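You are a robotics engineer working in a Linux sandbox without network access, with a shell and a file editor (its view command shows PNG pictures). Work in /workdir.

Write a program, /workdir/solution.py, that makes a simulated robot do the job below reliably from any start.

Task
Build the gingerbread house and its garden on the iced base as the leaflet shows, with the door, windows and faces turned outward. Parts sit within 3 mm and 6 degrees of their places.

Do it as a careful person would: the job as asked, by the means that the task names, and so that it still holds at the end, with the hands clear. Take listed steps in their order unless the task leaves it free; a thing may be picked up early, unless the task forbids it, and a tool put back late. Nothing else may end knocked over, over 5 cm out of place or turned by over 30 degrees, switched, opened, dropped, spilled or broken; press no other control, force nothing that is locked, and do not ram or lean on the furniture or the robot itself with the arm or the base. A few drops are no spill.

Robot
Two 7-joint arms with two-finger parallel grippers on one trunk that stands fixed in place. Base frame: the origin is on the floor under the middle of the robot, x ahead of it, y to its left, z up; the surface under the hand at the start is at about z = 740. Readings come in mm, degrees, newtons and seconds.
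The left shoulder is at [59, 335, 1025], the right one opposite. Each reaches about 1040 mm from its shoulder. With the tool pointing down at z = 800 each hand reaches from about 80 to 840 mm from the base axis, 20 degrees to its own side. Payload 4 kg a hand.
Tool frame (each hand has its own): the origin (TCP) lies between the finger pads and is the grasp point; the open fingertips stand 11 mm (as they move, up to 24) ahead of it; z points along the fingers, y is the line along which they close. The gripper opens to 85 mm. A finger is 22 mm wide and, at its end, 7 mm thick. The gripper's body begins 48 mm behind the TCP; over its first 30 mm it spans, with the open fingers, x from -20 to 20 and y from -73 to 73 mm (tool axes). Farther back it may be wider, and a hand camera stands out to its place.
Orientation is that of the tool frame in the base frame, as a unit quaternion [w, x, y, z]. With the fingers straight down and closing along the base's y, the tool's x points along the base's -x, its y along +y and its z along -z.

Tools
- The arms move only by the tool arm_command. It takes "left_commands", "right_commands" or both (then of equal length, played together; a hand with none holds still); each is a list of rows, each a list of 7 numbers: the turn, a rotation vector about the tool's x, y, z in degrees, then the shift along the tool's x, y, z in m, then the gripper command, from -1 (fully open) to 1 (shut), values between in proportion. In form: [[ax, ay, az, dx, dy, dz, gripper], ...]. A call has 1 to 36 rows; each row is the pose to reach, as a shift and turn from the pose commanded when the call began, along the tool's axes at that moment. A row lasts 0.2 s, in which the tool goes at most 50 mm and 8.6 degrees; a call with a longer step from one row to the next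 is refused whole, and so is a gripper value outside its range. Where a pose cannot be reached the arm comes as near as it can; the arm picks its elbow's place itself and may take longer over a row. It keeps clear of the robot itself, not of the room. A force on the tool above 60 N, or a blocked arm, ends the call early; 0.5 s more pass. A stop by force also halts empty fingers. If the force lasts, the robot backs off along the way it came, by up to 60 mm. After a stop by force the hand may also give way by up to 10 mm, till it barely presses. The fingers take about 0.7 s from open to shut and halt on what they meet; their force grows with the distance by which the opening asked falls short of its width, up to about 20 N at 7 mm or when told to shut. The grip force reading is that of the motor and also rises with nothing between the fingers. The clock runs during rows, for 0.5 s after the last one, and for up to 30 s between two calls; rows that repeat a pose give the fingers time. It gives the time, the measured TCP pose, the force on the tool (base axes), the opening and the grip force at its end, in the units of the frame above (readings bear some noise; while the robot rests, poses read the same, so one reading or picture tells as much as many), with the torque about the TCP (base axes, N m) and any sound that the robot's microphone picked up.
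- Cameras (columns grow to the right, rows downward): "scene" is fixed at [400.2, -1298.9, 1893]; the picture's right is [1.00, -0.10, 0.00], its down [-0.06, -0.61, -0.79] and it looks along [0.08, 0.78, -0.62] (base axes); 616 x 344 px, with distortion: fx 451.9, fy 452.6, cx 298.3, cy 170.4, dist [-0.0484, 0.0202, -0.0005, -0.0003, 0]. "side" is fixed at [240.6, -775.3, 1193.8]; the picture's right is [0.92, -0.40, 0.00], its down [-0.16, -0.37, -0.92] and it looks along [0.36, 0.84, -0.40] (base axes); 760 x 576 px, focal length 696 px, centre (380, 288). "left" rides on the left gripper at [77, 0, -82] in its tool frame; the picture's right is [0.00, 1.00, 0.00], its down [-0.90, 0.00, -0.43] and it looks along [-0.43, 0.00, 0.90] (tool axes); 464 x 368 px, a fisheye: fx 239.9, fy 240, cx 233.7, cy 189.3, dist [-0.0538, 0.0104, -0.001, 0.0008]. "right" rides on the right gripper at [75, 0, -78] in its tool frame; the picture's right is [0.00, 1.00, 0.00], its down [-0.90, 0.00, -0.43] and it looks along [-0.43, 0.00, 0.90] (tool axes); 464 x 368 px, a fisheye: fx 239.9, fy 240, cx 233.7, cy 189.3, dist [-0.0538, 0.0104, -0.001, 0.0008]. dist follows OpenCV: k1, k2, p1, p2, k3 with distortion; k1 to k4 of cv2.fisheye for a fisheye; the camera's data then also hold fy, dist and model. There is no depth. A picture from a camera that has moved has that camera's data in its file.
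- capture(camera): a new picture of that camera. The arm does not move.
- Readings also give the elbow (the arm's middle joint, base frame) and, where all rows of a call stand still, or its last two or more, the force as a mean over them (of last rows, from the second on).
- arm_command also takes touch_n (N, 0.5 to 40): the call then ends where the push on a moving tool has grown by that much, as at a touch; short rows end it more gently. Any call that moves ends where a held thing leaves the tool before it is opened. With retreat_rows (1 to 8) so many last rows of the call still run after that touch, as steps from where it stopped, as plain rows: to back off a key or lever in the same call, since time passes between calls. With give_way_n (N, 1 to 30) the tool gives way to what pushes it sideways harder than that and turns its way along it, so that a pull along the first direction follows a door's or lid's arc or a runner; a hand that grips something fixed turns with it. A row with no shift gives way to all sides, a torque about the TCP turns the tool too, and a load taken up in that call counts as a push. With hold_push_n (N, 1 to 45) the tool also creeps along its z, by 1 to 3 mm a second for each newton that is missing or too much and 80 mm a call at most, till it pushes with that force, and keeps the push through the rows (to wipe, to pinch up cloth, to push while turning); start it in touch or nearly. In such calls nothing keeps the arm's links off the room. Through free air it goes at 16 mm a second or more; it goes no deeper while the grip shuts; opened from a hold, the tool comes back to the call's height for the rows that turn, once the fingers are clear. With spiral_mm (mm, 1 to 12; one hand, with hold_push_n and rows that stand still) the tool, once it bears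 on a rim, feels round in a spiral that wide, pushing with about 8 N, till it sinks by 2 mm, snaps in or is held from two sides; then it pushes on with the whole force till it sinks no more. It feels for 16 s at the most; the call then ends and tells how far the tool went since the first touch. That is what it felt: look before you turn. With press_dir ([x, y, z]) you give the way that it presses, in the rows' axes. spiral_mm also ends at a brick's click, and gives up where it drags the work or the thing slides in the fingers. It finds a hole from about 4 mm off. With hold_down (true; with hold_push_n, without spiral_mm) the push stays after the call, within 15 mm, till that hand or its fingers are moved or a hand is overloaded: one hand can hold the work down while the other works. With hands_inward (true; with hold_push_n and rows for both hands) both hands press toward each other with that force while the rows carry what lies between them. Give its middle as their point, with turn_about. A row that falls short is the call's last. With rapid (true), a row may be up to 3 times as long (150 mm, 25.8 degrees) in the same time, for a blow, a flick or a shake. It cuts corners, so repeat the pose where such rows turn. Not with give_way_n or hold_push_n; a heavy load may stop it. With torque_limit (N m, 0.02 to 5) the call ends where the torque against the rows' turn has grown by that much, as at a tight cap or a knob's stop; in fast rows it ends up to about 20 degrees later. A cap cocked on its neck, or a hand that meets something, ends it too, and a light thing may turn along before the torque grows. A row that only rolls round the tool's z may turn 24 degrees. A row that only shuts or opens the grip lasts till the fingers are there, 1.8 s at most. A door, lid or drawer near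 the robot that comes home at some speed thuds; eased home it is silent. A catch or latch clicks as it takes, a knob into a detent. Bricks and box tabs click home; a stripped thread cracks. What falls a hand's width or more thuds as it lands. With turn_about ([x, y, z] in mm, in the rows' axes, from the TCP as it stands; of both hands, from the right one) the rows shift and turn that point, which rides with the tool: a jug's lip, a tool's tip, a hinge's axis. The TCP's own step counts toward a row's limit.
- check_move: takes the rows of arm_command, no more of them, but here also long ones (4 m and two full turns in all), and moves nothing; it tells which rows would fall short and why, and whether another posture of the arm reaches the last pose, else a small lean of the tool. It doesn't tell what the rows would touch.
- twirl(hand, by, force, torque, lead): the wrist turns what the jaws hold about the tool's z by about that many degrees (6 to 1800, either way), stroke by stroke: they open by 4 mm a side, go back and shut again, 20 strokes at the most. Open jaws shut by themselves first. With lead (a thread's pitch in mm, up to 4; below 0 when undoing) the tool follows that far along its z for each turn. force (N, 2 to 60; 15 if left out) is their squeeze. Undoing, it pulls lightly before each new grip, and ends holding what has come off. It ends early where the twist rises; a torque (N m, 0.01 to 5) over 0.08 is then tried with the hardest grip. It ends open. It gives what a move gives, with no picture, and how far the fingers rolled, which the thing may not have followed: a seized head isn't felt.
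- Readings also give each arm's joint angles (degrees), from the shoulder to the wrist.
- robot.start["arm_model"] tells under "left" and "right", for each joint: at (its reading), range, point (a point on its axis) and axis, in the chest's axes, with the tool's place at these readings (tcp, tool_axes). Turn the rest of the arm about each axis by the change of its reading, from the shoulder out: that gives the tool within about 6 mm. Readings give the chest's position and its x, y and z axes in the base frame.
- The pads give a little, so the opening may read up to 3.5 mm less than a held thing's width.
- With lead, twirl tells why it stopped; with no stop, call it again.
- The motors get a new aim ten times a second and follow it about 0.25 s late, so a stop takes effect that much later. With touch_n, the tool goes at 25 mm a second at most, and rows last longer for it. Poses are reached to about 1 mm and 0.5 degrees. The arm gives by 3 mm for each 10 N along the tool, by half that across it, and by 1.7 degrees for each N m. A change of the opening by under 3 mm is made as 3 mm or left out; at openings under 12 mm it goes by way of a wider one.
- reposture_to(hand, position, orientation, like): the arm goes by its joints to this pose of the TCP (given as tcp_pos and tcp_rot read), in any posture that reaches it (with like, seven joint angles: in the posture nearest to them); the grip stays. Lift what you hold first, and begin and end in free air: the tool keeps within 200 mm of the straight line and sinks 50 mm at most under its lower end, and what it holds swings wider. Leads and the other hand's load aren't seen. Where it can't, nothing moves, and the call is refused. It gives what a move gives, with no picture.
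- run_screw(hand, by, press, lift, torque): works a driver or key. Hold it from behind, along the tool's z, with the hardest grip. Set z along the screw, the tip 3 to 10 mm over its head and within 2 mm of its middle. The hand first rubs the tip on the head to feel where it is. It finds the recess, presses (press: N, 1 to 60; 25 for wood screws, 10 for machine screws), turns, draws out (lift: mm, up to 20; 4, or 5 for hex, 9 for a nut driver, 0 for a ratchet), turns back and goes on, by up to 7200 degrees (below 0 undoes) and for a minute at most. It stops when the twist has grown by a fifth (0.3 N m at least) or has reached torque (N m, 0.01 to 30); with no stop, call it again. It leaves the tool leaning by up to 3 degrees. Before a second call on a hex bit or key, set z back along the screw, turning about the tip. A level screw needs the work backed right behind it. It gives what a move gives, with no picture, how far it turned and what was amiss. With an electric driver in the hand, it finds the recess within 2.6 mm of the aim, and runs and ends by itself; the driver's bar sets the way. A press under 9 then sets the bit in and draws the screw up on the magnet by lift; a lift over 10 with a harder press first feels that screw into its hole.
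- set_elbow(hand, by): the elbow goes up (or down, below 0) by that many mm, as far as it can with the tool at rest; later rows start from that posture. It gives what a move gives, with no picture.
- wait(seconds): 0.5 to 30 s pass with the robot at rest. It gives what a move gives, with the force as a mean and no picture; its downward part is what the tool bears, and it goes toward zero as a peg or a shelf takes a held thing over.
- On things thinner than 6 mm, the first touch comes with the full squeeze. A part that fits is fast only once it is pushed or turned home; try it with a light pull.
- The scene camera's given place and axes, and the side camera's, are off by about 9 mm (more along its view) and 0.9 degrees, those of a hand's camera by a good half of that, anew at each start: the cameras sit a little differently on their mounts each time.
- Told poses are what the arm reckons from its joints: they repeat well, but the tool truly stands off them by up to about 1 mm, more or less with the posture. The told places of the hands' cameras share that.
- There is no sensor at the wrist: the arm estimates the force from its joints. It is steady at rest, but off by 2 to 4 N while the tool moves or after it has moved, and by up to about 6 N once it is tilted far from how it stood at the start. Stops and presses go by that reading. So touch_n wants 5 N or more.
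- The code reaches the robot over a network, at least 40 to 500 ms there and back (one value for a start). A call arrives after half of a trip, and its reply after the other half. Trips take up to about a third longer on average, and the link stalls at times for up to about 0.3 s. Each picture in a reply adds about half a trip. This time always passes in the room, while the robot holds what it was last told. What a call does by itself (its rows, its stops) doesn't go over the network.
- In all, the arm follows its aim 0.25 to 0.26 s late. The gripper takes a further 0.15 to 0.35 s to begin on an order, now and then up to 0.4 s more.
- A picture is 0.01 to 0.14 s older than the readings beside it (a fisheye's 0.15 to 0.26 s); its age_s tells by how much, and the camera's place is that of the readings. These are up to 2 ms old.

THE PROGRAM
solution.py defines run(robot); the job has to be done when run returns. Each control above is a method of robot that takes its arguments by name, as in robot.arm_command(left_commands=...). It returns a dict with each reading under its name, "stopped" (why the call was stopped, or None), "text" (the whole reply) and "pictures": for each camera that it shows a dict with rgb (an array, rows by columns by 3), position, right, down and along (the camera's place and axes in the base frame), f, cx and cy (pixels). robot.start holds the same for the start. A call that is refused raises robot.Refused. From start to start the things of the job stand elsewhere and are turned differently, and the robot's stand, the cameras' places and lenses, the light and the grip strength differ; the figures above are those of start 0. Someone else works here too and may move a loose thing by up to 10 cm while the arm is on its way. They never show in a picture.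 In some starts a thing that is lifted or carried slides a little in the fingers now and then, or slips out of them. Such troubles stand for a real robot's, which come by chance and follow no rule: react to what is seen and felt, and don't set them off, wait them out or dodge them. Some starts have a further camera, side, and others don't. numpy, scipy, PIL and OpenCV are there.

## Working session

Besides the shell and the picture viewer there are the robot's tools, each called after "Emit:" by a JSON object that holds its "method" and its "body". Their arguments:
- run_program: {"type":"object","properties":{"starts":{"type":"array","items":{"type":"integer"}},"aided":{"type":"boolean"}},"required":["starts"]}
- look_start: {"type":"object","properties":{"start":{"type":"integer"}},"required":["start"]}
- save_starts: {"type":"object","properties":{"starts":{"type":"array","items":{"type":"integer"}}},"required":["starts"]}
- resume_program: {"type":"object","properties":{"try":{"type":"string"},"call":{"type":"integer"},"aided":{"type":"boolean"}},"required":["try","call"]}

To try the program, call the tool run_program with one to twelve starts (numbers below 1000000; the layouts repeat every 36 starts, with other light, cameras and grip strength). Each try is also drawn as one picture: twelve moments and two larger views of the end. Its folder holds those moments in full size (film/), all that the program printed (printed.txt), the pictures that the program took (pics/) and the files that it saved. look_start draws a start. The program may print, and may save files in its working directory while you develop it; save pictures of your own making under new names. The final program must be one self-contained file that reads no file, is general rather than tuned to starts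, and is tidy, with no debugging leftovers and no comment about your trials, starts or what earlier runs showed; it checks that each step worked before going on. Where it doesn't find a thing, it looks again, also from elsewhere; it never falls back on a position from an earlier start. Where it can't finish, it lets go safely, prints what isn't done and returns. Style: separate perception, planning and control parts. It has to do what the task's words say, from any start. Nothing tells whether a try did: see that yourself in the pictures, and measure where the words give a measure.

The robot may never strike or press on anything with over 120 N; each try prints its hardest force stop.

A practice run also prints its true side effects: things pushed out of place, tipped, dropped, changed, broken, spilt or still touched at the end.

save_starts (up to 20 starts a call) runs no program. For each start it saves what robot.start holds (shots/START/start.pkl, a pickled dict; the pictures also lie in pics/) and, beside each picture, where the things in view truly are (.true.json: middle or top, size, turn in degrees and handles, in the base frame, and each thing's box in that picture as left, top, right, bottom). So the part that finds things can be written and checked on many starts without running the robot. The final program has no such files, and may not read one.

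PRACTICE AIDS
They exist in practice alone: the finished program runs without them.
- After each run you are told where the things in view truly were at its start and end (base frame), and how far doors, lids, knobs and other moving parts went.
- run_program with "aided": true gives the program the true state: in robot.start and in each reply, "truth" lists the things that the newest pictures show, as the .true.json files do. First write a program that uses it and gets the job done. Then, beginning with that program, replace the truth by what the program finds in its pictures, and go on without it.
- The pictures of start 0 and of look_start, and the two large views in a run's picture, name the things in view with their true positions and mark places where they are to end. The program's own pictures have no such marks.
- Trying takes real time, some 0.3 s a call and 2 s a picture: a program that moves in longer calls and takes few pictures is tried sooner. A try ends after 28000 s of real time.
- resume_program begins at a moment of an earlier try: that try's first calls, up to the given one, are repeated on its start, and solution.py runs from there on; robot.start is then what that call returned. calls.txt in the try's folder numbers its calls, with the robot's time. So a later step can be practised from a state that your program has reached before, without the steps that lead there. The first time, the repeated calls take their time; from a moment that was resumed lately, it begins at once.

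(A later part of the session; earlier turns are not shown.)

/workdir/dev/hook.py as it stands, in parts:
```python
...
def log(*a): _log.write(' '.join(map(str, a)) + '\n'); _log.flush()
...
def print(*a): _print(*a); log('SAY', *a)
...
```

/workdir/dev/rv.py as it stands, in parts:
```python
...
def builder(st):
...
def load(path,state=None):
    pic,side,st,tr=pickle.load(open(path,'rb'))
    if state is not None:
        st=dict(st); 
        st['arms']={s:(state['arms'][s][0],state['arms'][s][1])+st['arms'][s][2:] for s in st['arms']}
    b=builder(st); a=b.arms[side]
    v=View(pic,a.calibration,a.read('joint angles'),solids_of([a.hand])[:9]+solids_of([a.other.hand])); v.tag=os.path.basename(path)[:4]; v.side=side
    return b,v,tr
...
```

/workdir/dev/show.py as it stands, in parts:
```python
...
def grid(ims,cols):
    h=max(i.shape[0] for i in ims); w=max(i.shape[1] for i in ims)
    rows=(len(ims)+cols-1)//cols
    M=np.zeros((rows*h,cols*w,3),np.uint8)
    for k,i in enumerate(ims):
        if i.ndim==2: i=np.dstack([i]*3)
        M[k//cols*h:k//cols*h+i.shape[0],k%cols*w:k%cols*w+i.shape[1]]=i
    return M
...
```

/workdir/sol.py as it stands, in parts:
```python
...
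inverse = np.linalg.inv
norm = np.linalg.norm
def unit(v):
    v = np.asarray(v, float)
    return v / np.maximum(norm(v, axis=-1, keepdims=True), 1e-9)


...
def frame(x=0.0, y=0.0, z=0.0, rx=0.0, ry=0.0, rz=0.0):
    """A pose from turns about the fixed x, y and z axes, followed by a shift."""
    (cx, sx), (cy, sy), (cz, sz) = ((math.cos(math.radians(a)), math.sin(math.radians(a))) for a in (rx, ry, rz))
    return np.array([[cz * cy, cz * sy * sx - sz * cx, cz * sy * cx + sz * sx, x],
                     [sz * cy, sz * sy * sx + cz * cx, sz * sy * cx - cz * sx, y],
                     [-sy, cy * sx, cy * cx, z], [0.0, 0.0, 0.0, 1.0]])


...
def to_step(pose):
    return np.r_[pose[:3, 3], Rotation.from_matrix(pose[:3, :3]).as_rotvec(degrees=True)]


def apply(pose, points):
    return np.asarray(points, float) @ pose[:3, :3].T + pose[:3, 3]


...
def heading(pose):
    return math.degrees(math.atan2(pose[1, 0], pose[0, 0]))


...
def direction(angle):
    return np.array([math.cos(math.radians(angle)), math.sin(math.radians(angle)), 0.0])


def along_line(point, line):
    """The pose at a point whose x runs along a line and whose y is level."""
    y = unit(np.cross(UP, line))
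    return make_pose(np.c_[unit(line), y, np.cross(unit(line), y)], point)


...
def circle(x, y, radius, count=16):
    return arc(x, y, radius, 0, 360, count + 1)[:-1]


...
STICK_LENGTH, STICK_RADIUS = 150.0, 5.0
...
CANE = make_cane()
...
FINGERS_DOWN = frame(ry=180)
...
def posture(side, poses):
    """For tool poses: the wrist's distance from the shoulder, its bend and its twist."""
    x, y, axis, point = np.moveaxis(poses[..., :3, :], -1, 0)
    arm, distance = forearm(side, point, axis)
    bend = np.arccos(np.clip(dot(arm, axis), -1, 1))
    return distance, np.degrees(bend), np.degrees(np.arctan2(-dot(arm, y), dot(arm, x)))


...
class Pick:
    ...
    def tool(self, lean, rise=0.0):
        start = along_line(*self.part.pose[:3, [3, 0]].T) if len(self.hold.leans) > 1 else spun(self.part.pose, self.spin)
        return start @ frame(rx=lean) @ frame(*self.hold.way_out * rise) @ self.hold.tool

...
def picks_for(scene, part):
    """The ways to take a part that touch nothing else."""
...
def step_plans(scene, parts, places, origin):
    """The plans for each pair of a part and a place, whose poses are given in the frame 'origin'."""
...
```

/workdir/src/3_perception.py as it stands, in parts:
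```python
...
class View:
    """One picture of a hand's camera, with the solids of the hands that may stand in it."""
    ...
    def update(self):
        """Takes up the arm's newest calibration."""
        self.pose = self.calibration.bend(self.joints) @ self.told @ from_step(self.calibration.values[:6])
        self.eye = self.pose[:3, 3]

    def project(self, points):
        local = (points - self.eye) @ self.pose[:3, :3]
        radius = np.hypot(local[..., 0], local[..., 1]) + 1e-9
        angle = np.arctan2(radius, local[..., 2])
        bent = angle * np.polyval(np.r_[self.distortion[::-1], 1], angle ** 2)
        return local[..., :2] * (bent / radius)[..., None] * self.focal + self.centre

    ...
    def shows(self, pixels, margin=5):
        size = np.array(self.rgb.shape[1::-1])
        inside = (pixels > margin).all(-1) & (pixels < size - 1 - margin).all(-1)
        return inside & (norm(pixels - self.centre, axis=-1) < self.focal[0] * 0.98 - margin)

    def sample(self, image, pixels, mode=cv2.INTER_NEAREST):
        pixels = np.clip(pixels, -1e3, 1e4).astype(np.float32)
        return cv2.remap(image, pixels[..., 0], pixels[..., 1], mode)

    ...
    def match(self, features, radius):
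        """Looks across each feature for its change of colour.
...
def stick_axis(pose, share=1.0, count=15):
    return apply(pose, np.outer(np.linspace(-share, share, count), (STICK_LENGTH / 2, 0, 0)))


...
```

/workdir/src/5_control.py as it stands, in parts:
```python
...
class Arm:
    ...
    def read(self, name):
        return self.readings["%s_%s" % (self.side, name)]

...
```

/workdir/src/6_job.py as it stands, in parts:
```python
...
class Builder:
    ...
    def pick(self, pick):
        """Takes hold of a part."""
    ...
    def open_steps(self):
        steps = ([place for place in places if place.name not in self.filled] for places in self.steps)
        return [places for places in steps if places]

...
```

```bash
cd /workdir && awk '/PICK.*cane/{p=1} p' runs/061_start127/log.txt | grep -E "cane|PUT|stem|grip|DONE" | sed -e 's/  */ /g' | cut -c1-150 | head -40; cat > dev/t89.py <<'EOF'
"""cane yaw: corrections by vision against the final true error"""
import glob,re,sys
import numpy as np
num=lambda s:[float(x) for x in re.findall(r'-?\d+\.?\d*',s)]
for d in sorted(sum((glob.glob('runs/%s*'%r) for r in sys.argv[1:]),[])):
    acc=None
    for l in open(d+'/log.txt'):
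        if l.startswith('PICK') and 'cane' in l:
            if acc is None or acc.get('done'): acc=dict(sight=[],hand=[],picks=0,tr=[]); 
            acc['picks']+=1; acc['hold']=num(l[l.index('hold'):l.index('cpu')]); acc['put']=0
        if acc is None or acc.get('done'): continue
        if l.startswith('PUT'): acc['put']=1
        if l.strip().startswith('fit') and 'cane' in l:
            v=num(l[l.index('['):l.index(']')])
            (acc['hand'] if acc['put'] else acc['sight']).append(v[5])
        if 'stem' in l and 'dyaw' in l: acc['tr'].append(num(l[l.index('dyaw'):])[0])
        if 'DONE' in l and 'cane' in l and 'dyaw' in l:
            acc['done']=1; t=num(l[l.index('true'):])
            print(d[5:],acc['picks'],'tilt',round(acc['hold'][3]),round(acc['hold'][4]),'sight',acc['sight'],'hand',acc['hand'][:-1][:3],'in-hand err',acc['tr'][:1],'final',t)
EOF
python dev/t89.py 056 059 061 | cut -c1-175
```

```text
PICK rear cane right call 292 cost 0.5 lean 0 hold [ 10.2 0. 68.6 -0. -0. -90. ] cpu 196
 fit rear cane 1 [-0.05 -0.01 -0.04 -0.45 0.11 0.32] 62/81
 grip 298 right 24.5 27.4 9.6
PUT left cane call 300
 measured True rear cane true ndy cane [-0.81 -0.05 -0.79] dyaw -0.0 tilt 1
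 stem [-1.57 0.52 0.34 0.6 1.8 -0.01] true ndy cane [-0.06 -0.3 -0.79] dyaw -0.0 tilt 1
 measured True rear cane true ndy cane [-0.57 -0.4 -0.67] dyaw 0.2 tilt 0
 grip 306 right 35 35.7 0.1
 measured True rear cane true ndy cane [-0.06 -0.11 -0.22] dyaw 3.0 tilt 5
 DONE left cane est err [ 0.17 0.01 -0.02 -0.65 4.91 -2.99] true ndy cane [ 2.31 -0.33 -1.21] dyaw 0.1 tilt 5
SPIN rear cane 3.0
PICK rear cane left call 309 cost 0.5 lean 0 hold [ 10.2 -6. 68.6 -0. -0. -90. ] cpu 202
 fit rear cane 1 [-0.04 -0.02 -0.03 -0.03 0.36 1.36] 41/61
 grip 316 left 24.5 27.4 10.0
 grip 318 left 35 35.7 0.0
 measured True rear cane true ndy cane [ 0.34 0.51 -0.26] dyaw 3.5 tilt 5
 DONE left cane est err [ 0.14 -0.02 -0.01 -0.5 4.53 -0.43] true ndy cane [ 2.59 0.63 -1.21] dyaw 3.1 tilt 5
SPIN front cane -90
PICK front cane right call 323 cost 0.0 lean 0 hold [ 10.2 0. 68.6 -0. -0. -90. ] cpu 206
 fit front cane 1 [-0.03 0.03 -0.05 -0.97 0.92 -0.03] 62/83
 grip 328 right 24.5 27.4 9.4
 grip 330 right 35 35.7 0.0
PICK front cane right call 331 cost 2.5 lean 0 hold [ 10.2 -12.66 62.62 27.41 -27.41 86.94] cpu 206
 fit front cane 1 [-0.11 -0.04 -0.09 2.44 1.55 1.03] 56/71
 grip 337 right 24.5 27.4 8.7
PUT right cane call 339
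 measured True front cane true ndy cane [0.49 2.36 0.12] dyaw -2.1 tilt 2
 stem [ 0.79 -0.26 -0.15 -0.3 -0.9 -0. ] true ndy cane [0.13 2.48 0.13] dyaw -2.1 tilt 2
 measured True front cane true ndy cane [-0.36 1.84 -0.35] dyaw -1.6 tilt 3
 grip 345 right 35 35.7 0.2
 measured True front cane true ndy cane [-0.28 0.47 -0.04] dyaw -4.3 tilt 6
 DONE right cane est err [ 0.18 0.16 -0.03 -3.16 5.37 1.49] true ndy cane [ 2.39 2.39 -1.2 ] dyaw -2.9 tilt 6
056_start108 1 tilt 0 0 sight [0.18] hand [1.64, -0.0] in-hand err [1.4] final [2.38, 0.06, -0.2, 1.7, 5.0]
056_start108 2 tilt 0 0 sight [-0.14, 0.67] hand [0.91, 0.0] in-hand err [0.8] final [1.2, 0.53, -0.21, -0.3, 5.0]
056_start110 1 tilt 0 0 sight [0.72] hand [0.3, -0.0] in-hand err [0.8] final [1.79, -0.48, -0.21, 0.5, 5.0]
056_start110 2 tilt 0 0 sight [0.17, 0.19] hand [1.21, 0.0] in-hand err [0.9] final [2.5, 0.1, -0.21, 0.5, 5.0]
056_start111 1 tilt 0 0 sight [0.07] hand [1.93, 0.0] in-hand err [2.0] final [2.89, -0.11, -0.21, 1.9, 5.0]
056_start111 2 tilt 0 0 sight [-0.39, 0.61] hand [-0.47, 0.0] in-hand err [0.0] final [1.55, 1.17, -0.21, -0.1, 5.0]
056_start112 1 tilt 0 0 sight [0.65] hand [2.24, -0.0] in-hand err [1.0] final [2.06, 0.69, -0.21, 1.7, 5.0]
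056_start112 2 tilt 9 -9 sight [0.89, 0.31] hand [2.45, 0.0, -0.14] in-hand err [2.1] final [2.34, 0.01, -0.2, 0.7, 5.0]
056_start113 1 tilt 0 0 sight [0.6] hand [0.89, -0.0] in-hand err [0.7] final [1.63, 1.25, -0.2, -0.1, 5.0]
056_start113 2 tilt 9 -9 sight [-0.15, 0.57] hand [-0.04, 0.0, -1.75] in-hand err [0.6] final [43.71, 7.99, 2.79, -0.1, 0.0]
056_start114 2 tilt -9 -9 sight [0.53, -0.92] hand [3.83, 0.0] in-hand err [4.2] final [1.81, 0.68, -0.21, 4.4, 5.0]
056_start114 2 tilt 0 0 sight [-0.11, 0.74] hand [1.21, 0.0] in-hand err [0.8] final [2.6, -0.05, -0.2, 0.4, 5.0]
056_start115 1 tilt 0 0 sight [0.33] hand [4.28, 0.0, -0.25] in-hand err [3.6] final [1.86, 1.05, -0.2, 5.2, 2.0]
056_start115 2 tilt 19 -19 sight [-0.3, 1.36] hand [0.29, -0.0] in-hand err [-0.9] final [1.53, 0.4, -0.2, -0.8, 5.0]
056_start116 1 tilt 0 0 sight [1.14] hand [-2.26, -0.01] in-hand err [-4.0] final [2.22, -1.72, -0.21, -3.6, 5.0]
056_start116 2 tilt 0 0 sight [0.12, -1.36] hand [-0.96, 0.0, -1.39] in-hand err [0.5] final [2.41, -0.21, -0.2, 0.4, 5.0]
056_start118 1 tilt -9 -9 sight [-0.5] hand [-0.73, -0.0, 1.49] in-hand err [0.7] final [1.15, 0.28, -0.21, 3.4, 5.0]
056_start118 2 tilt 0 0 sight [-0.15, -1.46] hand [-3.56, -0.01, -0.0] in-hand err [-1.1] final [3.71, -0.5, -0.21, -0.6, 5.0]
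056_start119 1 tilt 0 0 sight [0.69] hand [0.78, 0.0] in-hand err [-0.3] final [1.96, 0.26, -0.2, 0.7, 5.0]
056_start119 1 tilt 19 -19 sight [-0.13] hand [1.23, -0.0] in-hand err [0.9] final [2.51, -0.02, -0.21, 1.7, 5.0]
059_start109 1 tilt 0 0 sight [0.88] hand [] in-hand err [-0.8] final [2.08, 0.45, -1.2, -1.1, 5.0]
059_start109 2 tilt 0 0 sight [0.49, 0.87] hand [] in-hand err [0.2] final [1.73, -0.26, -1.2, -0.1, 5.0]
059_start117 1 tilt 0 0 sight [0.46] hand [] in-hand err [1.2] final [1.92, -0.36, -1.21, 0.7, 5.0]
059_start117 2 tilt 0 0 sight [0.59, 0.15] hand [] in-hand err [-0.6] final [2.11, 0.3, -1.21, -0.3, 5.0]
059_start121 1 tilt 0 0 sight [0.5] hand [] in-hand err [0.6] final [2.22, 1.31, -1.2, 0.1, 5.0]
059_start121 2 tilt 0 0 sight [-0.08, 0.71] hand [] in-hand err [1.0] final [1.88, -0.03, -1.2, 0.8, 5.0]
059_start122 1 tilt 0 0 sight [0.58] hand [] in-hand err [0.5] final [2.01, -0.37, -1.2, 0.6, 5.0]
059_start122 2 tilt 9 -9 sight [0.99, 0.59] hand [] in-hand err [-0.9] final [1.98, -0.6, -1.21, -1.4, 5.0]
059_start123 1 tilt 0 0 sight [0.33] hand [] in-hand err [-4.6] final [2.99, -1.49, -1.2, -5.8, 5.0]
059_start123 2 tilt 0 0 sight [0.75, -0.88] hand [] in-hand err [0.5] final [0.4, -0.96, -1.2, -6.8, 1.0]
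059_start124 1 tilt 0 0 sight [1.01] hand [] in-hand err [-0.6] final [1.62, -1.25, -1.2, -0.7, 5.0]
059_start124 2 tilt 0 0 sight [-0.28, 0.29] hand [] in-hand err [0.2] final [3.03, -0.0, -1.2, 1.3, 5.0]
059_start128 1 tilt 0 0 sight [-0.13] hand [] in-hand err [0.4] final [1.77, 0.87, -1.2, 0.5, 5.0]
059_start128 2 tilt 0 0 sight [-0.17, 0.84] hand [] in-hand err [0.1] final [2.81, -0.1, -1.21, -0.5, 5.0]
059_start129 1 tilt 0 0 sight [1.71] hand [] in-hand err [-0.4] final [2.12, -0.74, -1.2, -0.8, 5.0]
059_start129 2 tilt 0 0 sight [0.29, 0.4] hand [] in-hand err [-0.7] final [1.44, -1.19, -1.2, -0.8, 3.0]
061_start108 1 tilt 0 0 sight [0.92] hand [] in-hand err [0.1] final [2.07, 0.31, -1.2, 0.4, 5.0]
061_start112 1 tilt 0 0 sight [0.14] hand [] in-hand err [1.3] final [2.0, 0.04, -1.2, 1.4, 5.0]
061_start112 2 tilt 0 0 sight [0.07, 0.17] hand [] in-hand err [0.3] final [2.35, 0.01, -1.19, 0.3, 5.0]
061_start123 1 tilt 0 0 sight [1.78] hand [] in-hand err [-1.4] final [1.7, -0.12, -1.2, -1.5, 5.0]
061_start123 2 tilt 19 -19 sight [0.07, 0.38] hand [] in-hand err [-0.6] final [1.99, 0.96, -1.2, -0.4, 5.0]
061_start126 1 tilt 0 0 sight [-0.9] hand [] in-hand err [1.4] final [2.36, 0.08, -1.21, 1.7, 5.0]
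061_start126 2 tilt 0 0 sight [-0.04, 0.27] hand [] in-hand err [-1.6] final [2.27, 0.61, -1.2, -2.2, 5.0]
061_start127 1 tilt 0 0 sight [0.32] hand [] in-hand err [-0.0] final [2.31, -0.33, -1.21, 0.1, 5.0]
061_start127 1 tilt 0 0 sight [1.36] hand [] in-hand err [] final [2.59, 0.63, -1.21, 3.1, 5.0]
061_start127 2 tilt 27 -27 sight [-0.03, 1.03] hand [] in-hand err [-2.1] final [2.39, 2.39, -1.2, -2.9, 6.0]
061_start128 1 tilt 0 0 sight [-0.07] hand [] in-hand err [0.5] final [1.77, -0.4, -1.2, 1.1, 5.0]
061_start128 2 tilt 0 0 sight [-0.05, 1.14] hand [] in-hand err [-0.8] final [2.65, -1.05, -1.2, -0.9, 5.0]
```

```bash
cd /workdir && awk '/PICK pep/{p=1} /PICK.*fence/{p=0} p' runs/061_start108/log.txt | grep -E "look|stick" | grep -A1 -B1 -E "stick" | sed -e 's/  */ /g' | cut -c1-120 | head -50; python -m dev.t80 061_start108:206 061_start108:379 061_start108:382 061_start108:393 | cut -c1-200
```

```text
PICK peppermint stick left call 205 cost 7.1 lean 0 hold [ 62.07 -0. 22.75 18.82 0. 179.01] cpu 161
 look v207 left t 565.6
 stick (array([489.42, 191.63, 745. ]), -156.4, 0.0)
SAY Setback: the peppermint stick has moved.
PICK peppermint stick left call 207 cost 7.1 lean 0 hold [ 62.07 -0. 22.75 18.82 0. 179.01] cpu 171
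 look v209 left t 577.0
 stick (array([490.06, 191.86, 745. ]), -156.5, 0.0)
 look v216 left t 605.6
 measured False peppermint stick true nt stick [ 6.12 0.58 -0.56] dyaw -0.9 tilt 77
 look v222 left t 615.5
--
 look v378 right t 970.7
PICK peppermint stick right call 378 cost 7.7 lean 0 hold [-62.07 0. 22.75 0. -12. 0. ] cpu 271
 look v380 right t 974.5
 stick (array([740.25, 24.59, 745. ]), 89.9, 0.0)
SAY Setback: the peppermint stick has moved.
PICK peppermint stick left call 380 cost 6.5 lean 0 hold [37.07 0. 22.75 0. 12. 0. ] cpu 272
 look v383 left t 983.9
 stick (array([739.8, 5.2, 745. ]), 90.1, 0.0)
SAY Setback: the peppermint stick has moved.
PICK peppermint stick left call 383 cost 7.7 lean 0 hold [ 62.07 -0. 22.75 18.82 0. 179.01] cpu 272
 look v386 left t 990.7
 stick (array([738.98, 0.73, 745. ]), -90.4, 0.0)
PUT peppermint stick call 391
 look v393 left t 1021.4
 measured True peppermint stick true nt stick [ 6.35 -0.35 0.86] dyaw -0.6 tilt 81
 look v399 left t 1032.0
 measured True peppermint stick true nt stick [ 0.98 -0.81 1.21] dyaw 0.0 tilt 77
 DONE peppermint stick est err [ 5.75 0.1 -0. 0. -0. 0.34] true nt stick [ 6.75 -0.71 1.21] dyaw 0.4 tilt 77
SAY The peppermint stick could not be confirmed in its place.Traceback (most recent call last):
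  File "<frozen runpy>", line 203, in _run_module_as_main
  File "<frozen runpy>", line 88, in _run_code
  File "/workdir/dev/t80.py", line 7, in <module>
    b,v,tr=load('%s/v%03d.pkl'%(glob.glob('runs/%s*'%r)[0],int(tag)))
           ~~~~^^^^^^^^^^^^^^^^^^^^^^^^^^^^^^^^^^^^^^^^^^^^^^^^^^^^^^
  File "/workdir/dev/rv.py", line 16, in load
    pic,side,st,tr=pickle.load(open(path,'rb'))
                               ~~~~^^^^^^^^^^^
FileNotFoundError: [Errno 2] No such file or directory: 'runs/061_start108/v206.pkl'
```

```bash
cd /workdir && python -m dev.t80 061_start108:209 061_start108:380 061_start108:386 061_start108:393 | cut -c1-200
```

```text
{'name': 'peppermint stick', 'centre': [494.0, 193.0, 745.0], 'size': [10.0, 150.0, 10.0], 'yaw': -66.0, 'tilt': 81, 'foot_top_z': [739.0, 751.0]}
{'name': 'peppermint stick', 'centre': [740.0, 5.0, 745.0], 'size': [10.0, 150.0, 10.0], 'yaw': 0.0, 'tilt': 81, 'foot_top_z': [739.0, 751.0]}
{'name': 'peppermint stick', 'centre': [740.0, 5.0, 745.0], 'size': [10.0, 150.0, 10.0], 'yaw': 0.0, 'tilt': 81, 'foot_top_z': [739.0, 751.0]}
{'name': 'peppermint stick', 'centre': [518.0, -25.0, 906.0], 'size': [10.0, 150.0, 10.0], 'yaw': -4.0, 'tilt': 81, 'foot_top_z': [900.0, 912.0]}
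```

View /workdir/v/a.png

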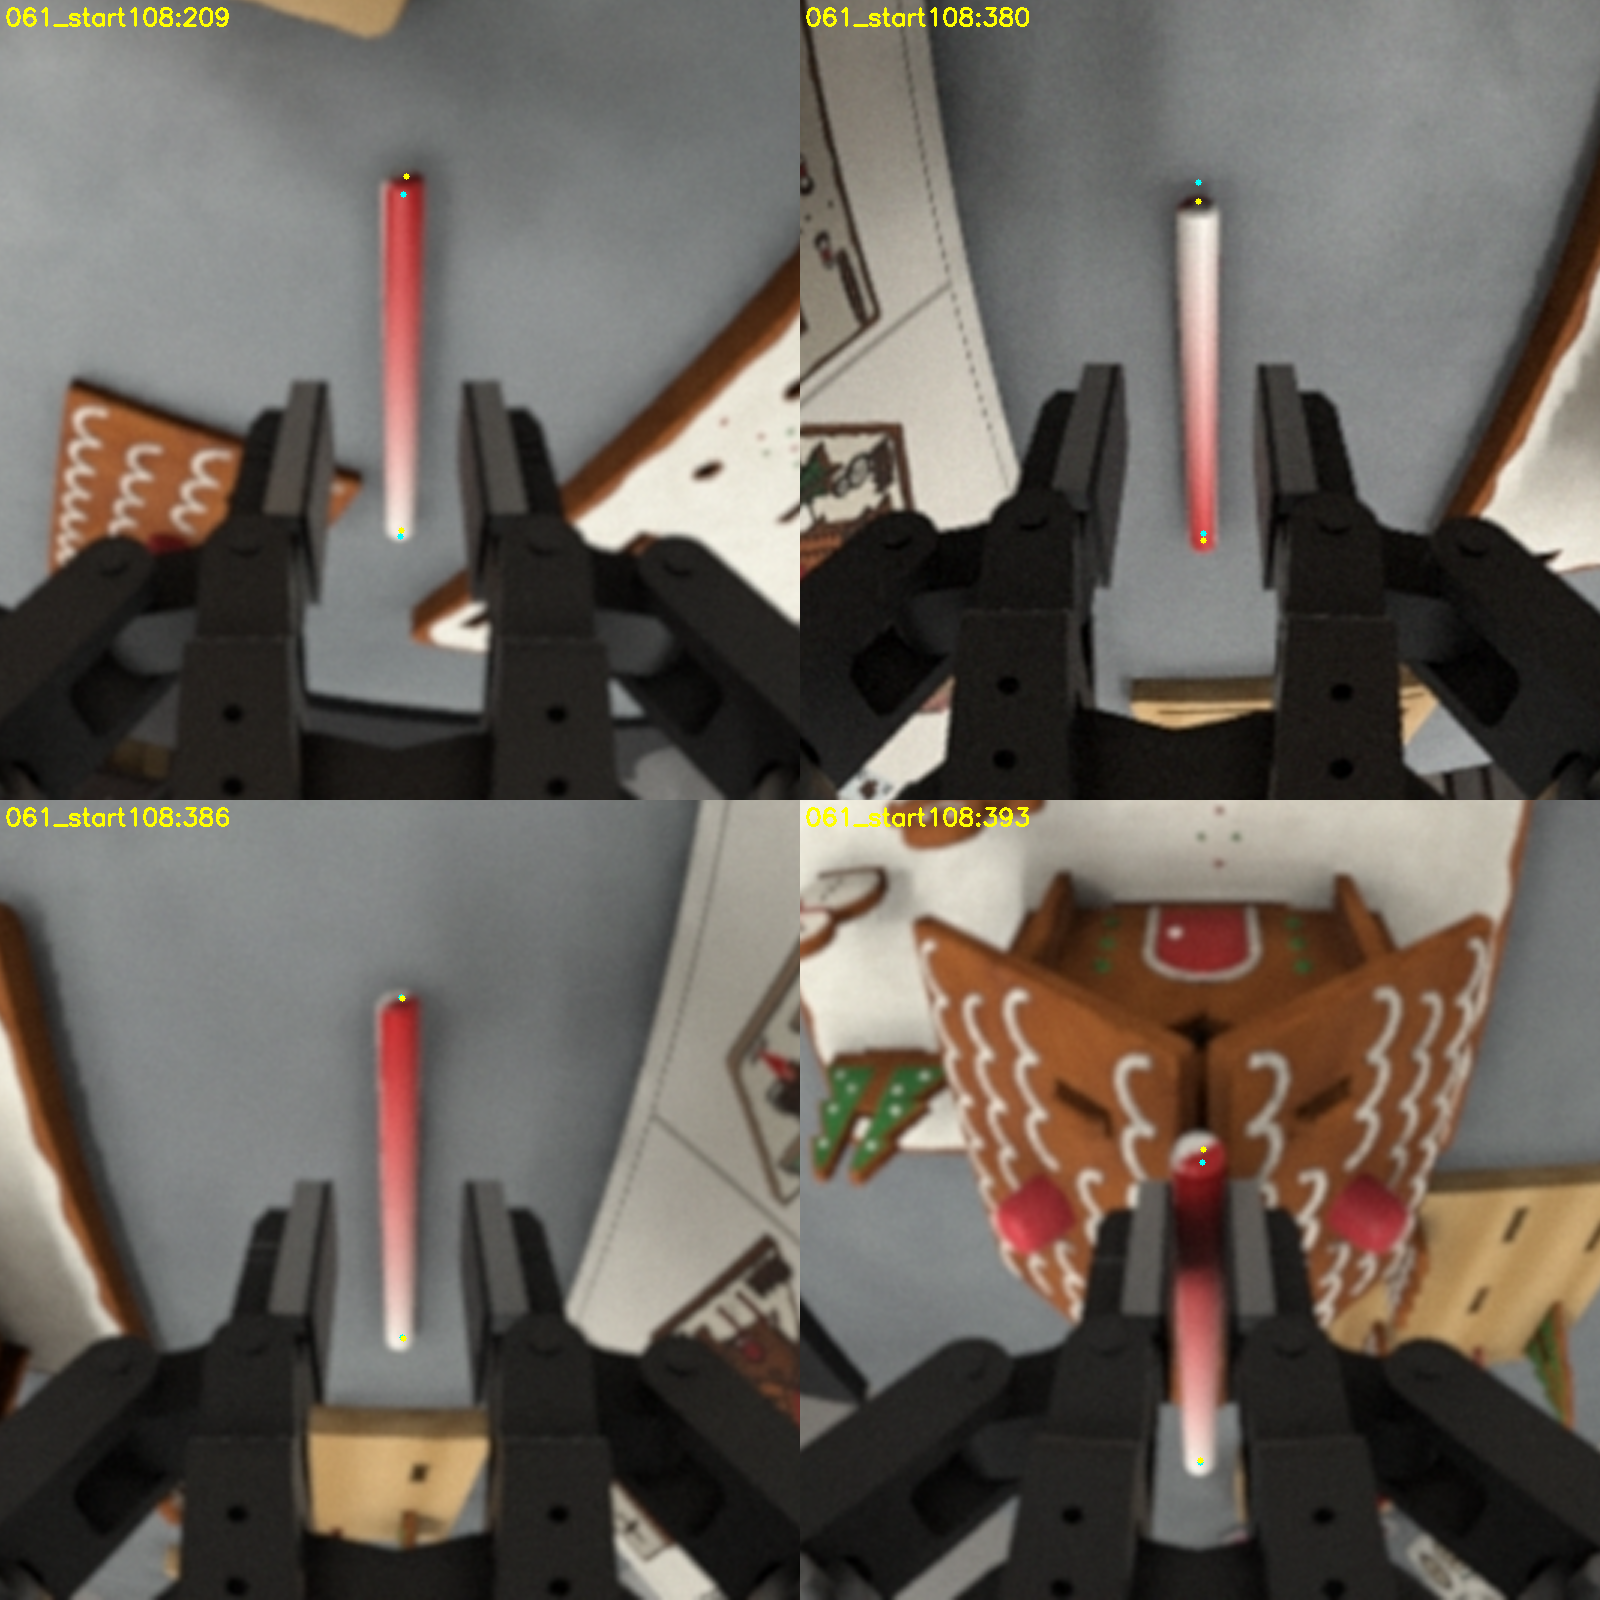

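```bash
cd /workdir && cat dev/rv.py | head -40; cat > dev/t90.py <<'EOF'
"""collect views of the stick: pick, in-hand, check"""
from dev.rv import *
import re
data=[]
for d in sorted(glob.glob('runs/05[0-9]_*')+glob.glob('runs/06*')):
    if not os.path.exists(d+'/log.txt'): continue
    L=open(d+'/log.txt').read().split('\n'); tag=None; n=0
    for l in L:
        m=re.match(r'\s+look (v\d+)',l)
        if m: tag=m.group(1); n+=1; since=0
        if l.startswith('PICK'): n=0
        kind='hand' if 'measured' in l and 'peppermint' in l else 'pick' if l.startswith('  stick') and n==1 and 'None' not in l else None
        if kind and tag:
            try: b,v,tr=load('%s/%s.pkl'%(d,tag))
            except Exception as e: continue
            T=[t for t in tr if 'stick' in t['name']]
            if not T: continue
            c=np.array(T[0]['centre']); P=b.stick.pose
            if kind=='pick' and norm(P[:3,3]-c)>25: continue
            if kind=='hand' and b.stick.parent is b.base: kind='check'
            if norm(P[:3,3]-c)>25: continue
            ax=P[:3,0]; y=T[0]['yaw']+90; y+=180*round((heading(P)-y)/180)
            if abs(ax[2])<0.02: ax=direction(y)
            pose=along_line(c,ax); v.hands=None; v.calibration=None
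            data.append((d[5:]+':'+tag,kind,v,pose)); tag=None
pickle.dump([(a,k,{**v.__dict__,'rgb':v.rgb.astype(np.uint8)},p) for a,k,v,p in data],open('/tmp/sticks.pkl','wb')); print(len(data))
EOF
time python -m dev.t90
```

```text
"""replay helpers: load views pickled by the hook"""
from dev.tp import *
import glob, os
class _R:
    def __init__(s,start): s.start=start
def builder(st):
    b=Builder(_R(st['readings']))
    for n,(l,p) in st['things'].items():
        if n in b.scene.things:
            b.scene[n].local=l; b.scene[n].parent=b.arms.get(p) or b.scene.things.get(p)
    for s,(v,c,aim,asked,load) in st['arms'].items():
        a=b.arms[s]; a.calibration.values=v; a.calibration.table_colour=c; a.aim=aim; a.asked=asked; a.load=b.scene.things.get(load)
    b.filled=dict(st['filled'])
    return b
def load(path,state=None):
    pic,side,st,tr=pickle.load(open(path,'rb'))
    if state is not None:
        st=dict(st); 
        st['arms']={s:(state['arms'][s][0],state['arms'][s][1])+st['arms'][s][2:] for s in st['arms']}
    b=builder(st); a=b.arms[side]
    v=View(pic,a.calibration,a.read('joint angles'),solids_of([a.hand])[:9]+solids_of([a.other.hand])); v.tag=os.path.basename(path)[:4]; v.side=side
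    return b,v,tr
def endviews(run):
    st=pickle.load(open(run+'/end.pkl','rb')); b=builder(st); vs=[]
    for p in sorted(glob.glob(run+'/v*.pkl')):
        pic,side,s,tr=pickle.load(open(p,'rb')); a=b.arms[side]; a.readings.update(s['readings'])
        v=View(pic,a.calibration,a.read('joint angles'),solids_of([a.hand])[:9]+solids_of([a.other.hand])); v.tag=os.path.basename(p)[:4]; v.side=side; vs.append(v)
    return b,vs
209
real	0m7.855s
user	0m5.482s
sys	0m1.550s
```

```bash
cd /workdir && cat > dev/t91.py <<'EOF'
from dev.rv import *
D=[]
for a,k,d,p in pickle.load(open('/tmp/sticks.pkl','rb')):
    v=View.__new__(View); v.__dict__.update(d); v.rgb=v.rgb.astype(np.float32); D.append((a,k,v,p))
def variant(view, pose, inner=0.0, mode=0, power=2, prior=20, w=(-2,-1,1,2)):
    shifts, half, eye = np.arange(-30, 30, 0.25), STICK_LENGTH / 2, apply(inverse(pose), view.eye)
    side, worth = unit(np.cross(eye, (1, 0, 0))), -prior * np.abs(shifts)
    for end, across in itertools.product((-1, 1), range(-6, 7)):
        slope = (half - end * eye[0]) / norm(eye[1:])
        h = math.sqrt(max(STICK_RADIUS ** 2 - across ** 2, 0))
        for rim, wt in ((half + slope * h, inner), (half + abs(slope) * h, 1 - inner)):
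            if not wt: continue
            along = shifts[:, None] + end * (rim + np.array(w))
            pixels = view.project(apply(pose, along[..., None] * (1, 0, 0) + side * across))
            red, green, blue = view.sample(view.rgb, pixels, cv2.INTER_LINEAR).transpose(2, 0, 1)
            if mode==0: stripes = np.maximum(red - green - 2 * np.abs(green - blue), 0) + red / 4 * (abs(across) < 3)
            elif mode==1: stripes = np.maximum(red - green - 2 * np.abs(green - blue), 0) + red / 2 * (abs(across) < 4)
            elif mode==2: stripes = np.maximum(red - 2 * np.abs(green - blue), 0) * (abs(across) < 5)
            elif mode==3: stripes = (np.maximum(red - green - 2 * np.abs(green - blue), 0)/2 + np.maximum(red - 2 * np.abs(green - blue), 0)/2) * (abs(across) < 5)
            worth = worth + wt * stripes @ (1, 1, -1, -1) * view.shows(pixels).all(1) / (1 + slope ** 2) ** power
    return shifts[worth.argmax()]
if __name__=='__main__':
  cap=np.array([(abs(apply(inverse(p),v.eye)[0])-75)/norm(apply(inverse(p),v.eye)[1:]) for a,k,v,p in D]); kind=np.array([k for a,k,v,p in D])
  print({k:((kind==k).sum(),((kind==k)&(cap>0.15)).sum()) for k in set(kind)})
  for kw in [dict(),dict(inner=1),dict(inner=.6),dict(inner=1,mode=1),dict(inner=1,mode=2),dict(inner=1,mode=3),dict(inner=.7,mode=3),dict(inner=1,mode=3,power=1),dict(inner=1,mode=2,power=1)]:
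    e=np.array([[variant(v,p@frame(s),**kw)+s for s in (-5,4)] for a,k,v,p in D])
    print(kw,' | '.join('%s %s rms %.1f >2.5: %d/%d'%(k[:2],c,np.sqrt((np.clip(e[m],-8,8)**2).mean()),(abs(e[m])>2.5).sum(),e[m].size) for k in ('pick','hand','check') for c,m in (('cap',(kind==k)&(cap>.15)),('no',(kind==k)&(cap<=.15))) if m.any()))
EOF
time python -m dev.t91
```

```text
{np.str_('check'): (np.int64(36), np.int64(0)), np.str_('hand'): (np.int64(77), np.int64(4)), np.str_('pick'): (np.int64(96), np.int64(12))}
{} pi cap rms 2.8 >2.5: 8/24 | pi no rms 1.7 >2.5: 11/168 | ha cap rms 5.1 >2.5: 8/8 | ha no rms 1.6 >2.5: 7/146 | ch no rms 1.4 >2.5: 4/72
{'inner': 1} pi cap rms 0.9 >2.5: 0/24 | pi no rms 1.7 >2.5: 10/168 | ha cap rms 2.7 >2.5: 4/8 | ha no rms 1.5 >2.5: 5/146 | ch no rms 1.4 >2.5: 4/72
{'inner': 0.6} pi cap rms 1.9 >2.5: 4/24 | pi no rms 1.7 >2.5: 10/168 | ha cap rms 4.0 >2.5: 5/8 | ha no rms 1.5 >2.5: 5/146 | ch no rms 1.4 >2.5: 4/72
{'inner': 1, 'mode': 1} pi cap rms 0.7 >2.5: 0/24 | pi no rms 2.0 >2.5: 11/168 | ha cap rms 3.0 >2.5: 4/8 | ha no rms 2.0 >2.5: 8/146 | ch no rms 1.4 >2.5: 4/72
{'inner': 1, 'mode': 2} pi cap rms 0.6 >2.5: 0/24 | pi no rms 2.3 >2.5: 15/168 | ha cap rms 5.0 >2.5: 5/8 | ha no rms 2.3 >2.5: 14/146 | ch no rms 3.8 >2.5: 22/72
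{'inner': 1, 'mode': 3} pi cap rms 0.6 >2.5: 0/24 | pi no rms 2.3 >2.5: 14/168 | ha cap rms 3.8 >2.5: 4/8 | ha no rms 2.1 >2.5: 12/146 | ch no rms 1.8 >2.5: 7/72
{'inner': 0.7, 'mode': 3} pi cap rms 0.9 >2.5: 1/24 | pi no rms 2.3 >2.5: 14/168 | ha cap rms 4.2 >2.5: 5/8 | ha no rms 2.1 >2.5: 12/146 | ch no rms 1.8 >2.5: 7/72
{'inner': 1, 'mode': 3, 'power': 1} pi cap rms 0.6 >2.5: 0/24 | pi no rms 2.4 >2.5: 16/168 | ha cap rms 4.2 >2.5: 4/8 | ha no rms 2.2 >2.5: 11/146 | ch no rms 1.6 >2.5: 6/72
{'inner': 1, 'mode': 2, 'power': 1} pi cap rms 0.6 >2.5: 0/24 | pi no rms 2.7 >2.5: 20/168 | ha cap rms 5.4 >2.5: 6/8 | ha no rms 2.2 >2.5: 11/146 | ch no rms 3.7 >2.5: 22/72
real	1m56.359s
user	1m52.045s
sys	0m0.632s
```

```bash
cd /workdir && cat > dev/t92.py <<'EOF'
from dev.t91 import *
ims=[]
for a,k,v,p in D:
    e=[variant(v,p@frame(s),inner=1)+s for s in (-5,4)]
    if max(np.abs(e))>2.5:
        eye=apply(inverse(p),v.eye); print(a,k,e,eye.round())
        im=up(v.rgb.astype(np.uint8),2)
        for q in stick_axis(p,1,2): cv2.circle(im,tuple(int(x) for x in (v.project(q)+.5)*2),2,(255,255,0),-1)
        c=(v.project(p[:3,3])*2).astype(int); x0=int(np.clip(c[0]-160,0,928-320))
        im=np.ascontiguousarray(im[:560,x0:x0+320]); cv2.putText(im,a[:3]+a[9:]+k,(2,20),0,0.6,(255,255,0),2); ims.append(im)
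sv('a',grid(ims,6))
EOF
python -m dev.t92
```

```text
051_start76:v032 pick [np.float64(-3.0), np.float64(10.25)] [-48.   8. 160.]
051_start98:v034 hand [np.float64(-4.25), np.float64(4.0)] [ 24.   2. 102.]
052_start72:v217 hand [np.float64(-5.0), np.float64(1.25)] [ -2.   1. 123.]
056_start111:v028 pick [np.float64(-4.0), np.float64(-4.0)] [ 28.   1. 160.]
056_start115:v030 pick [np.float64(3.75), np.float64(3.75)] [-72.   2. 140.]
056_start117:v035 pick [np.float64(-7.0), np.float64(1.0)] [-22.  -3. 179.]
056_start118:v213 pick [np.float64(2.5), np.float64(2.75)] [-79.  -2. 156.]
056_start118:v228 check [np.float64(3.0), np.float64(3.0)] [-68. -65. 182.]
056_start118:v230 check [np.float64(3.5), np.float64(3.5)] [ 57. -91. 177.]
059_start124:v030 pick [np.float64(-5.0), np.float64(4.0)] [-13. -27. 165.]
059_start124:v039 hand [np.float64(-5.0), np.float64(4.0)] [ -2.  -3. 110.]
061_start108:v216 hand [np.float64(2.75), np.float64(3.5)] [157.   2.  89.]
061_start108:v393 hand [np.float64(4.0), np.float64(4.0)] [160.   2.  87.]
```

View /workdir/v/a.png

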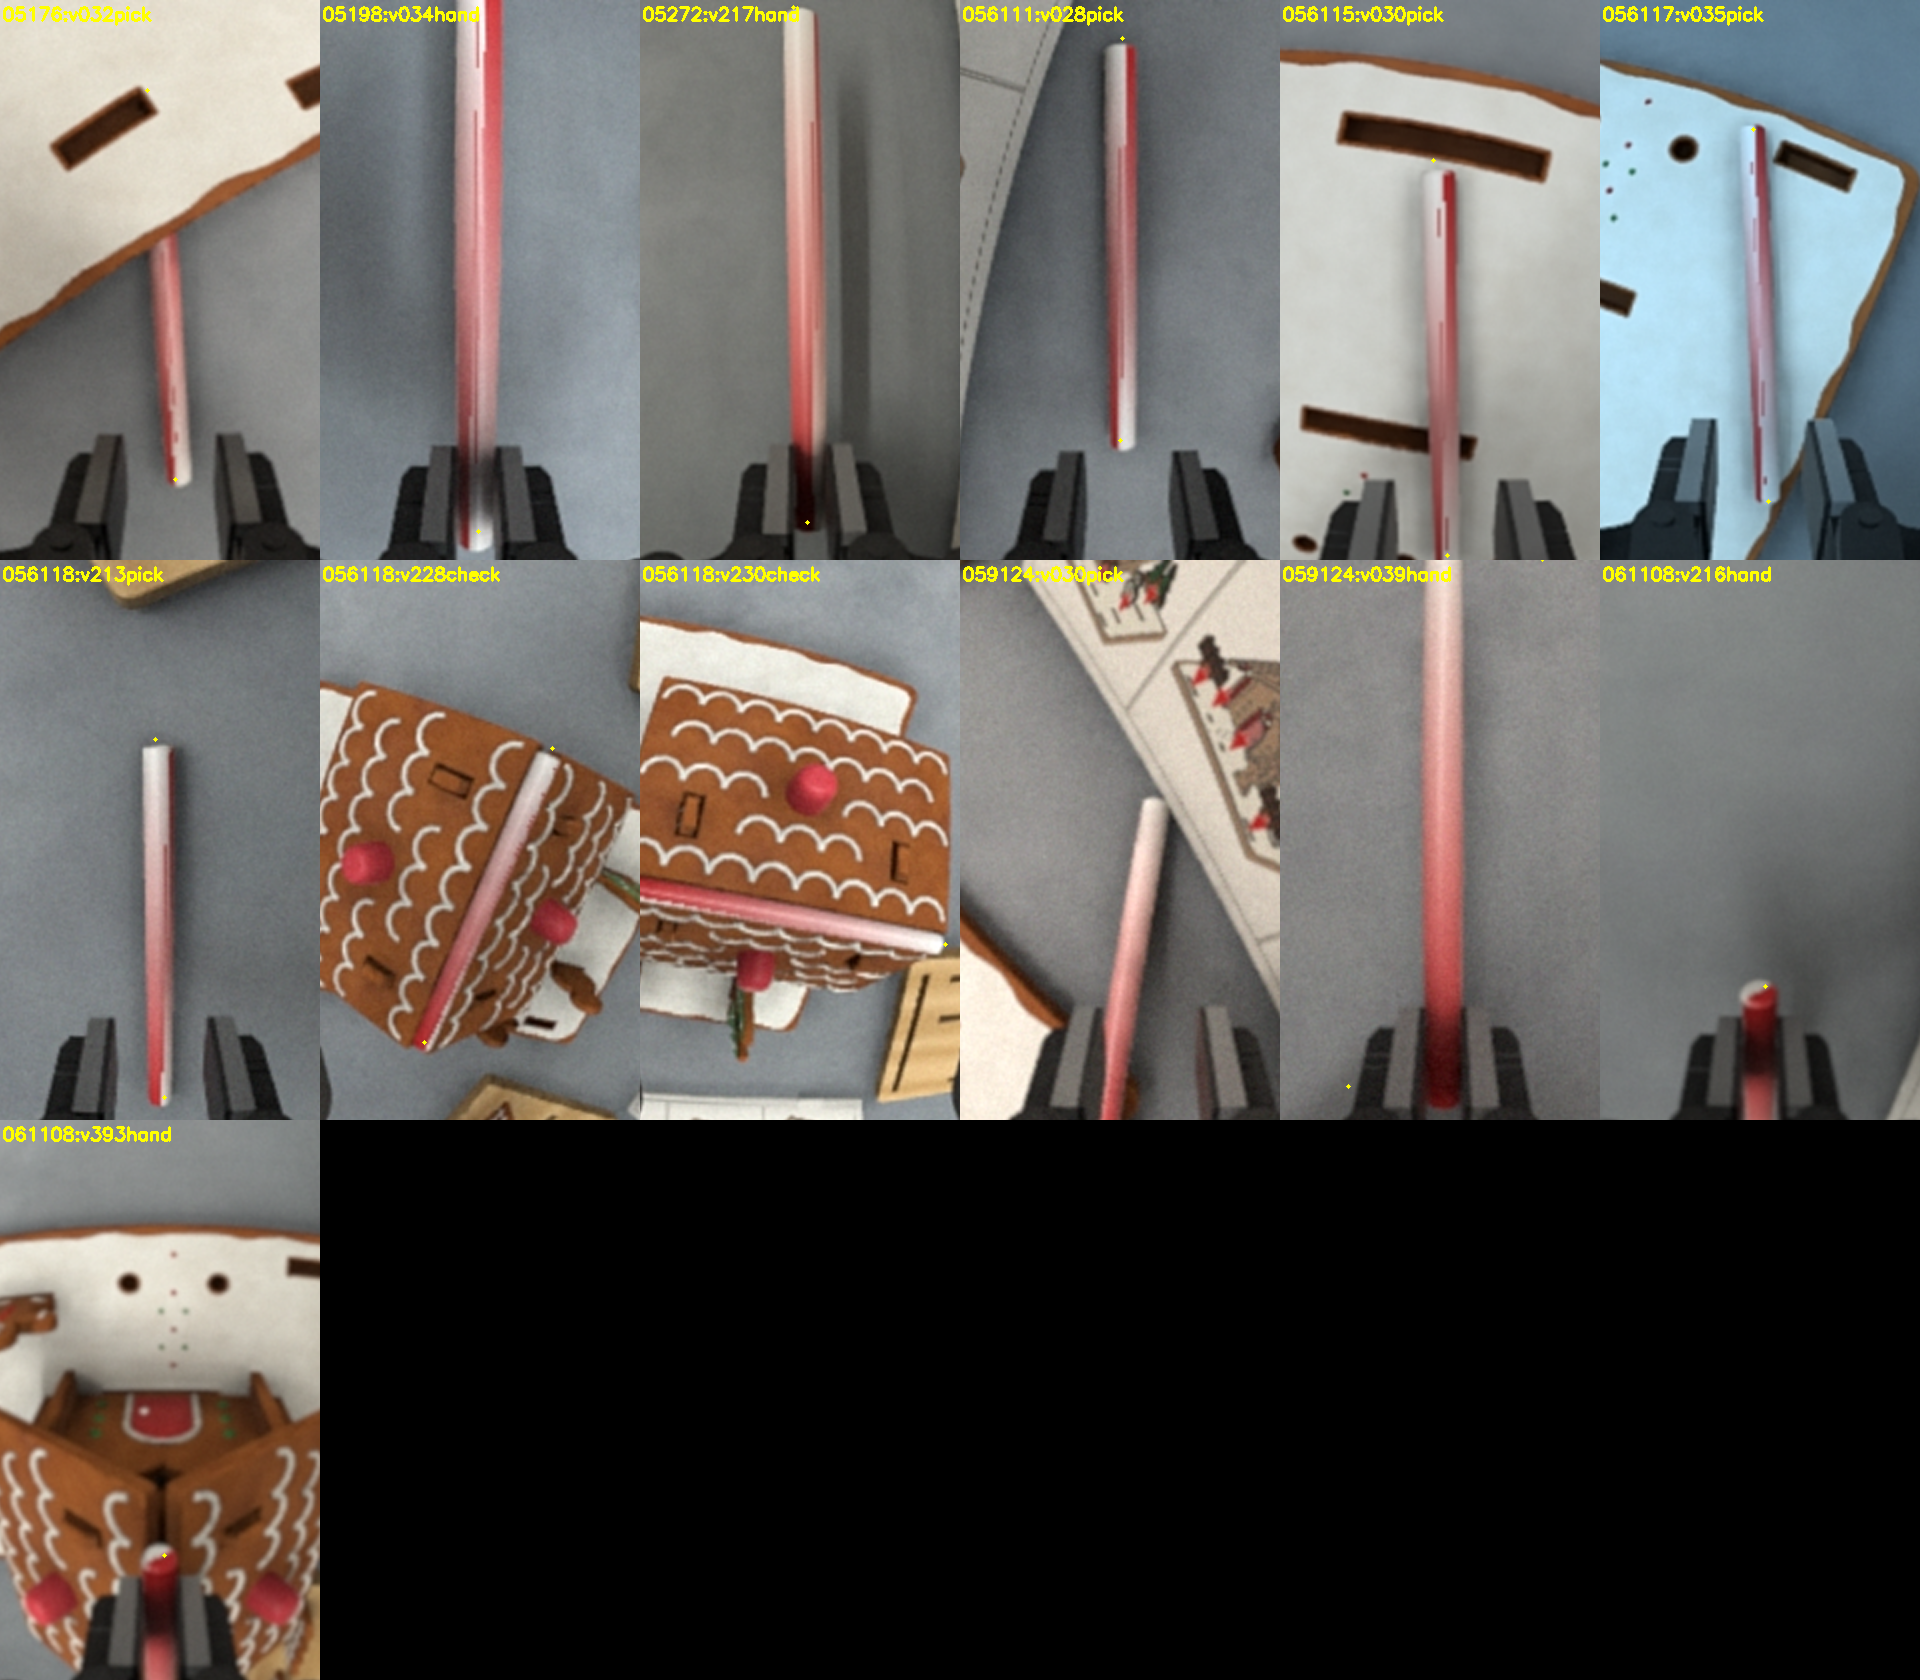

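```bash
cd /workdir && cat > dev/t93.py <<'EOF'
from dev.rv import *
b=builder(pickle.load(open('runs/061_start108/end.pkl','rb')))
places=b.open_steps()[0]; parts=[t for t in b.scene if t.model is CANE and t.name not in b.filled.values()]
print([p.name for p in places],[(p.name,p.parent and p.parent.name,p.pose[:3,3],to_step(p.local)) for p in parts], to_step(b.base.pose))
picks=picks_for(b.scene,parts[0]); print(len(picks),[(p.side,p.spin) for p in picks][:6])
plans=step_plans(b.scene,parts,places,b.base.pose)
for pl in list(plans.values())[0]:
    if pl.cost<np.inf: print(pl.pick.side,pl.pick.spin,to_step(pl.pick.hold.tool@FINGERS_DOWN).round(),round(pl.cost,1),np.array(posture(pl.pick.side,b.base.pose@pl.tools)).round().T.tolist())
for t in b.scene:
    if t.parent is b.base: print(t.name,to_step(t.local).round(1))
EOF
python -m dev.t93 | cut -c1-200
```

```text
['right cane'] [('front cane', 'garden rack', array([ 658.73, -309.61,  758.  ]), array([ 72.6, -20. ,   0. ,   0. ,   5.5,   0. ]))] [489.55   7.55 755.99  -0.     0.   176.61]
105 [('right', 0), ('right', -90), ('right', 90), ('right', -90), ('right', 90), ('right', 0)]
right 0 [ 10. -13.  63.  27.  27. -87.] 8.1 [[761.0, 118.0, 144.0], [766.0, 119.0, 143.0]]
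right -90 [ 10. -13.  63.  27.  27. -87.] 6.8 [[761.0, 118.0, 144.0], [766.0, 119.0, 143.0]]
right 90 [ 10. -13.  63.  27.  27. -87.] 6.4 [[761.0, 118.0, 144.0], [766.0, 119.0, 143.0]]
right 0 [ 10. -13.  63.  27. -27.  87.] 6.1 [[761.0, 118.0, -36.0], [769.0, 119.0, -36.0]]
right -90 [ 10. -13.  63.  27. -27.  87.] 4.4 [[761.0, 118.0, -36.0], [769.0, 119.0, -36.0]]
right 90 [ 10. -13.  63.  27. -27.  87.] 4.4 [[761.0, 118.0, -36.0], [769.0, 119.0, -36.0]]
window gable [-30.4  86.1  -0.7   0.3  -0.3 179.8]
door gable [-29.5 -13.7  -0.9   0.4   0.   -0.1]
rear wall [-78.4  36.1  -1.8   0.2  -0.  -90.3]
front wall [17.2 35.  -1.3  1.   0.6 89.6]
forked tree [104.8  49.   -0.2  -0.7  -0.4   0.2]
pointed tree [106.3  49.9  -0.8  -1.5  -1.   89.3]
gingerbread man [ 39.7 -72.7  -0.4  -0.6  -0.   -1.3]
snowman [105.1 -36.4  -1.6   0.4  -0.2  -1.1]
first fence [107.8 -93.2  -1.4  -0.4   0.2  -0.4]
second fence [-109.1  -90.1   -0.8    2.8    0.3   -0.2]
rear cane [ -58.1  -80.    -0.     7.    -0.9 -178.5]
first roof [ 9.2 35.3 86.   0.1 40.7 -0.2]
second roof [-70.4  34.5  87.5 -62.4  -0.1 168.6]
peppermint stick [-29.9  29.3 126.8  -0.   -0.  -89.7]
```

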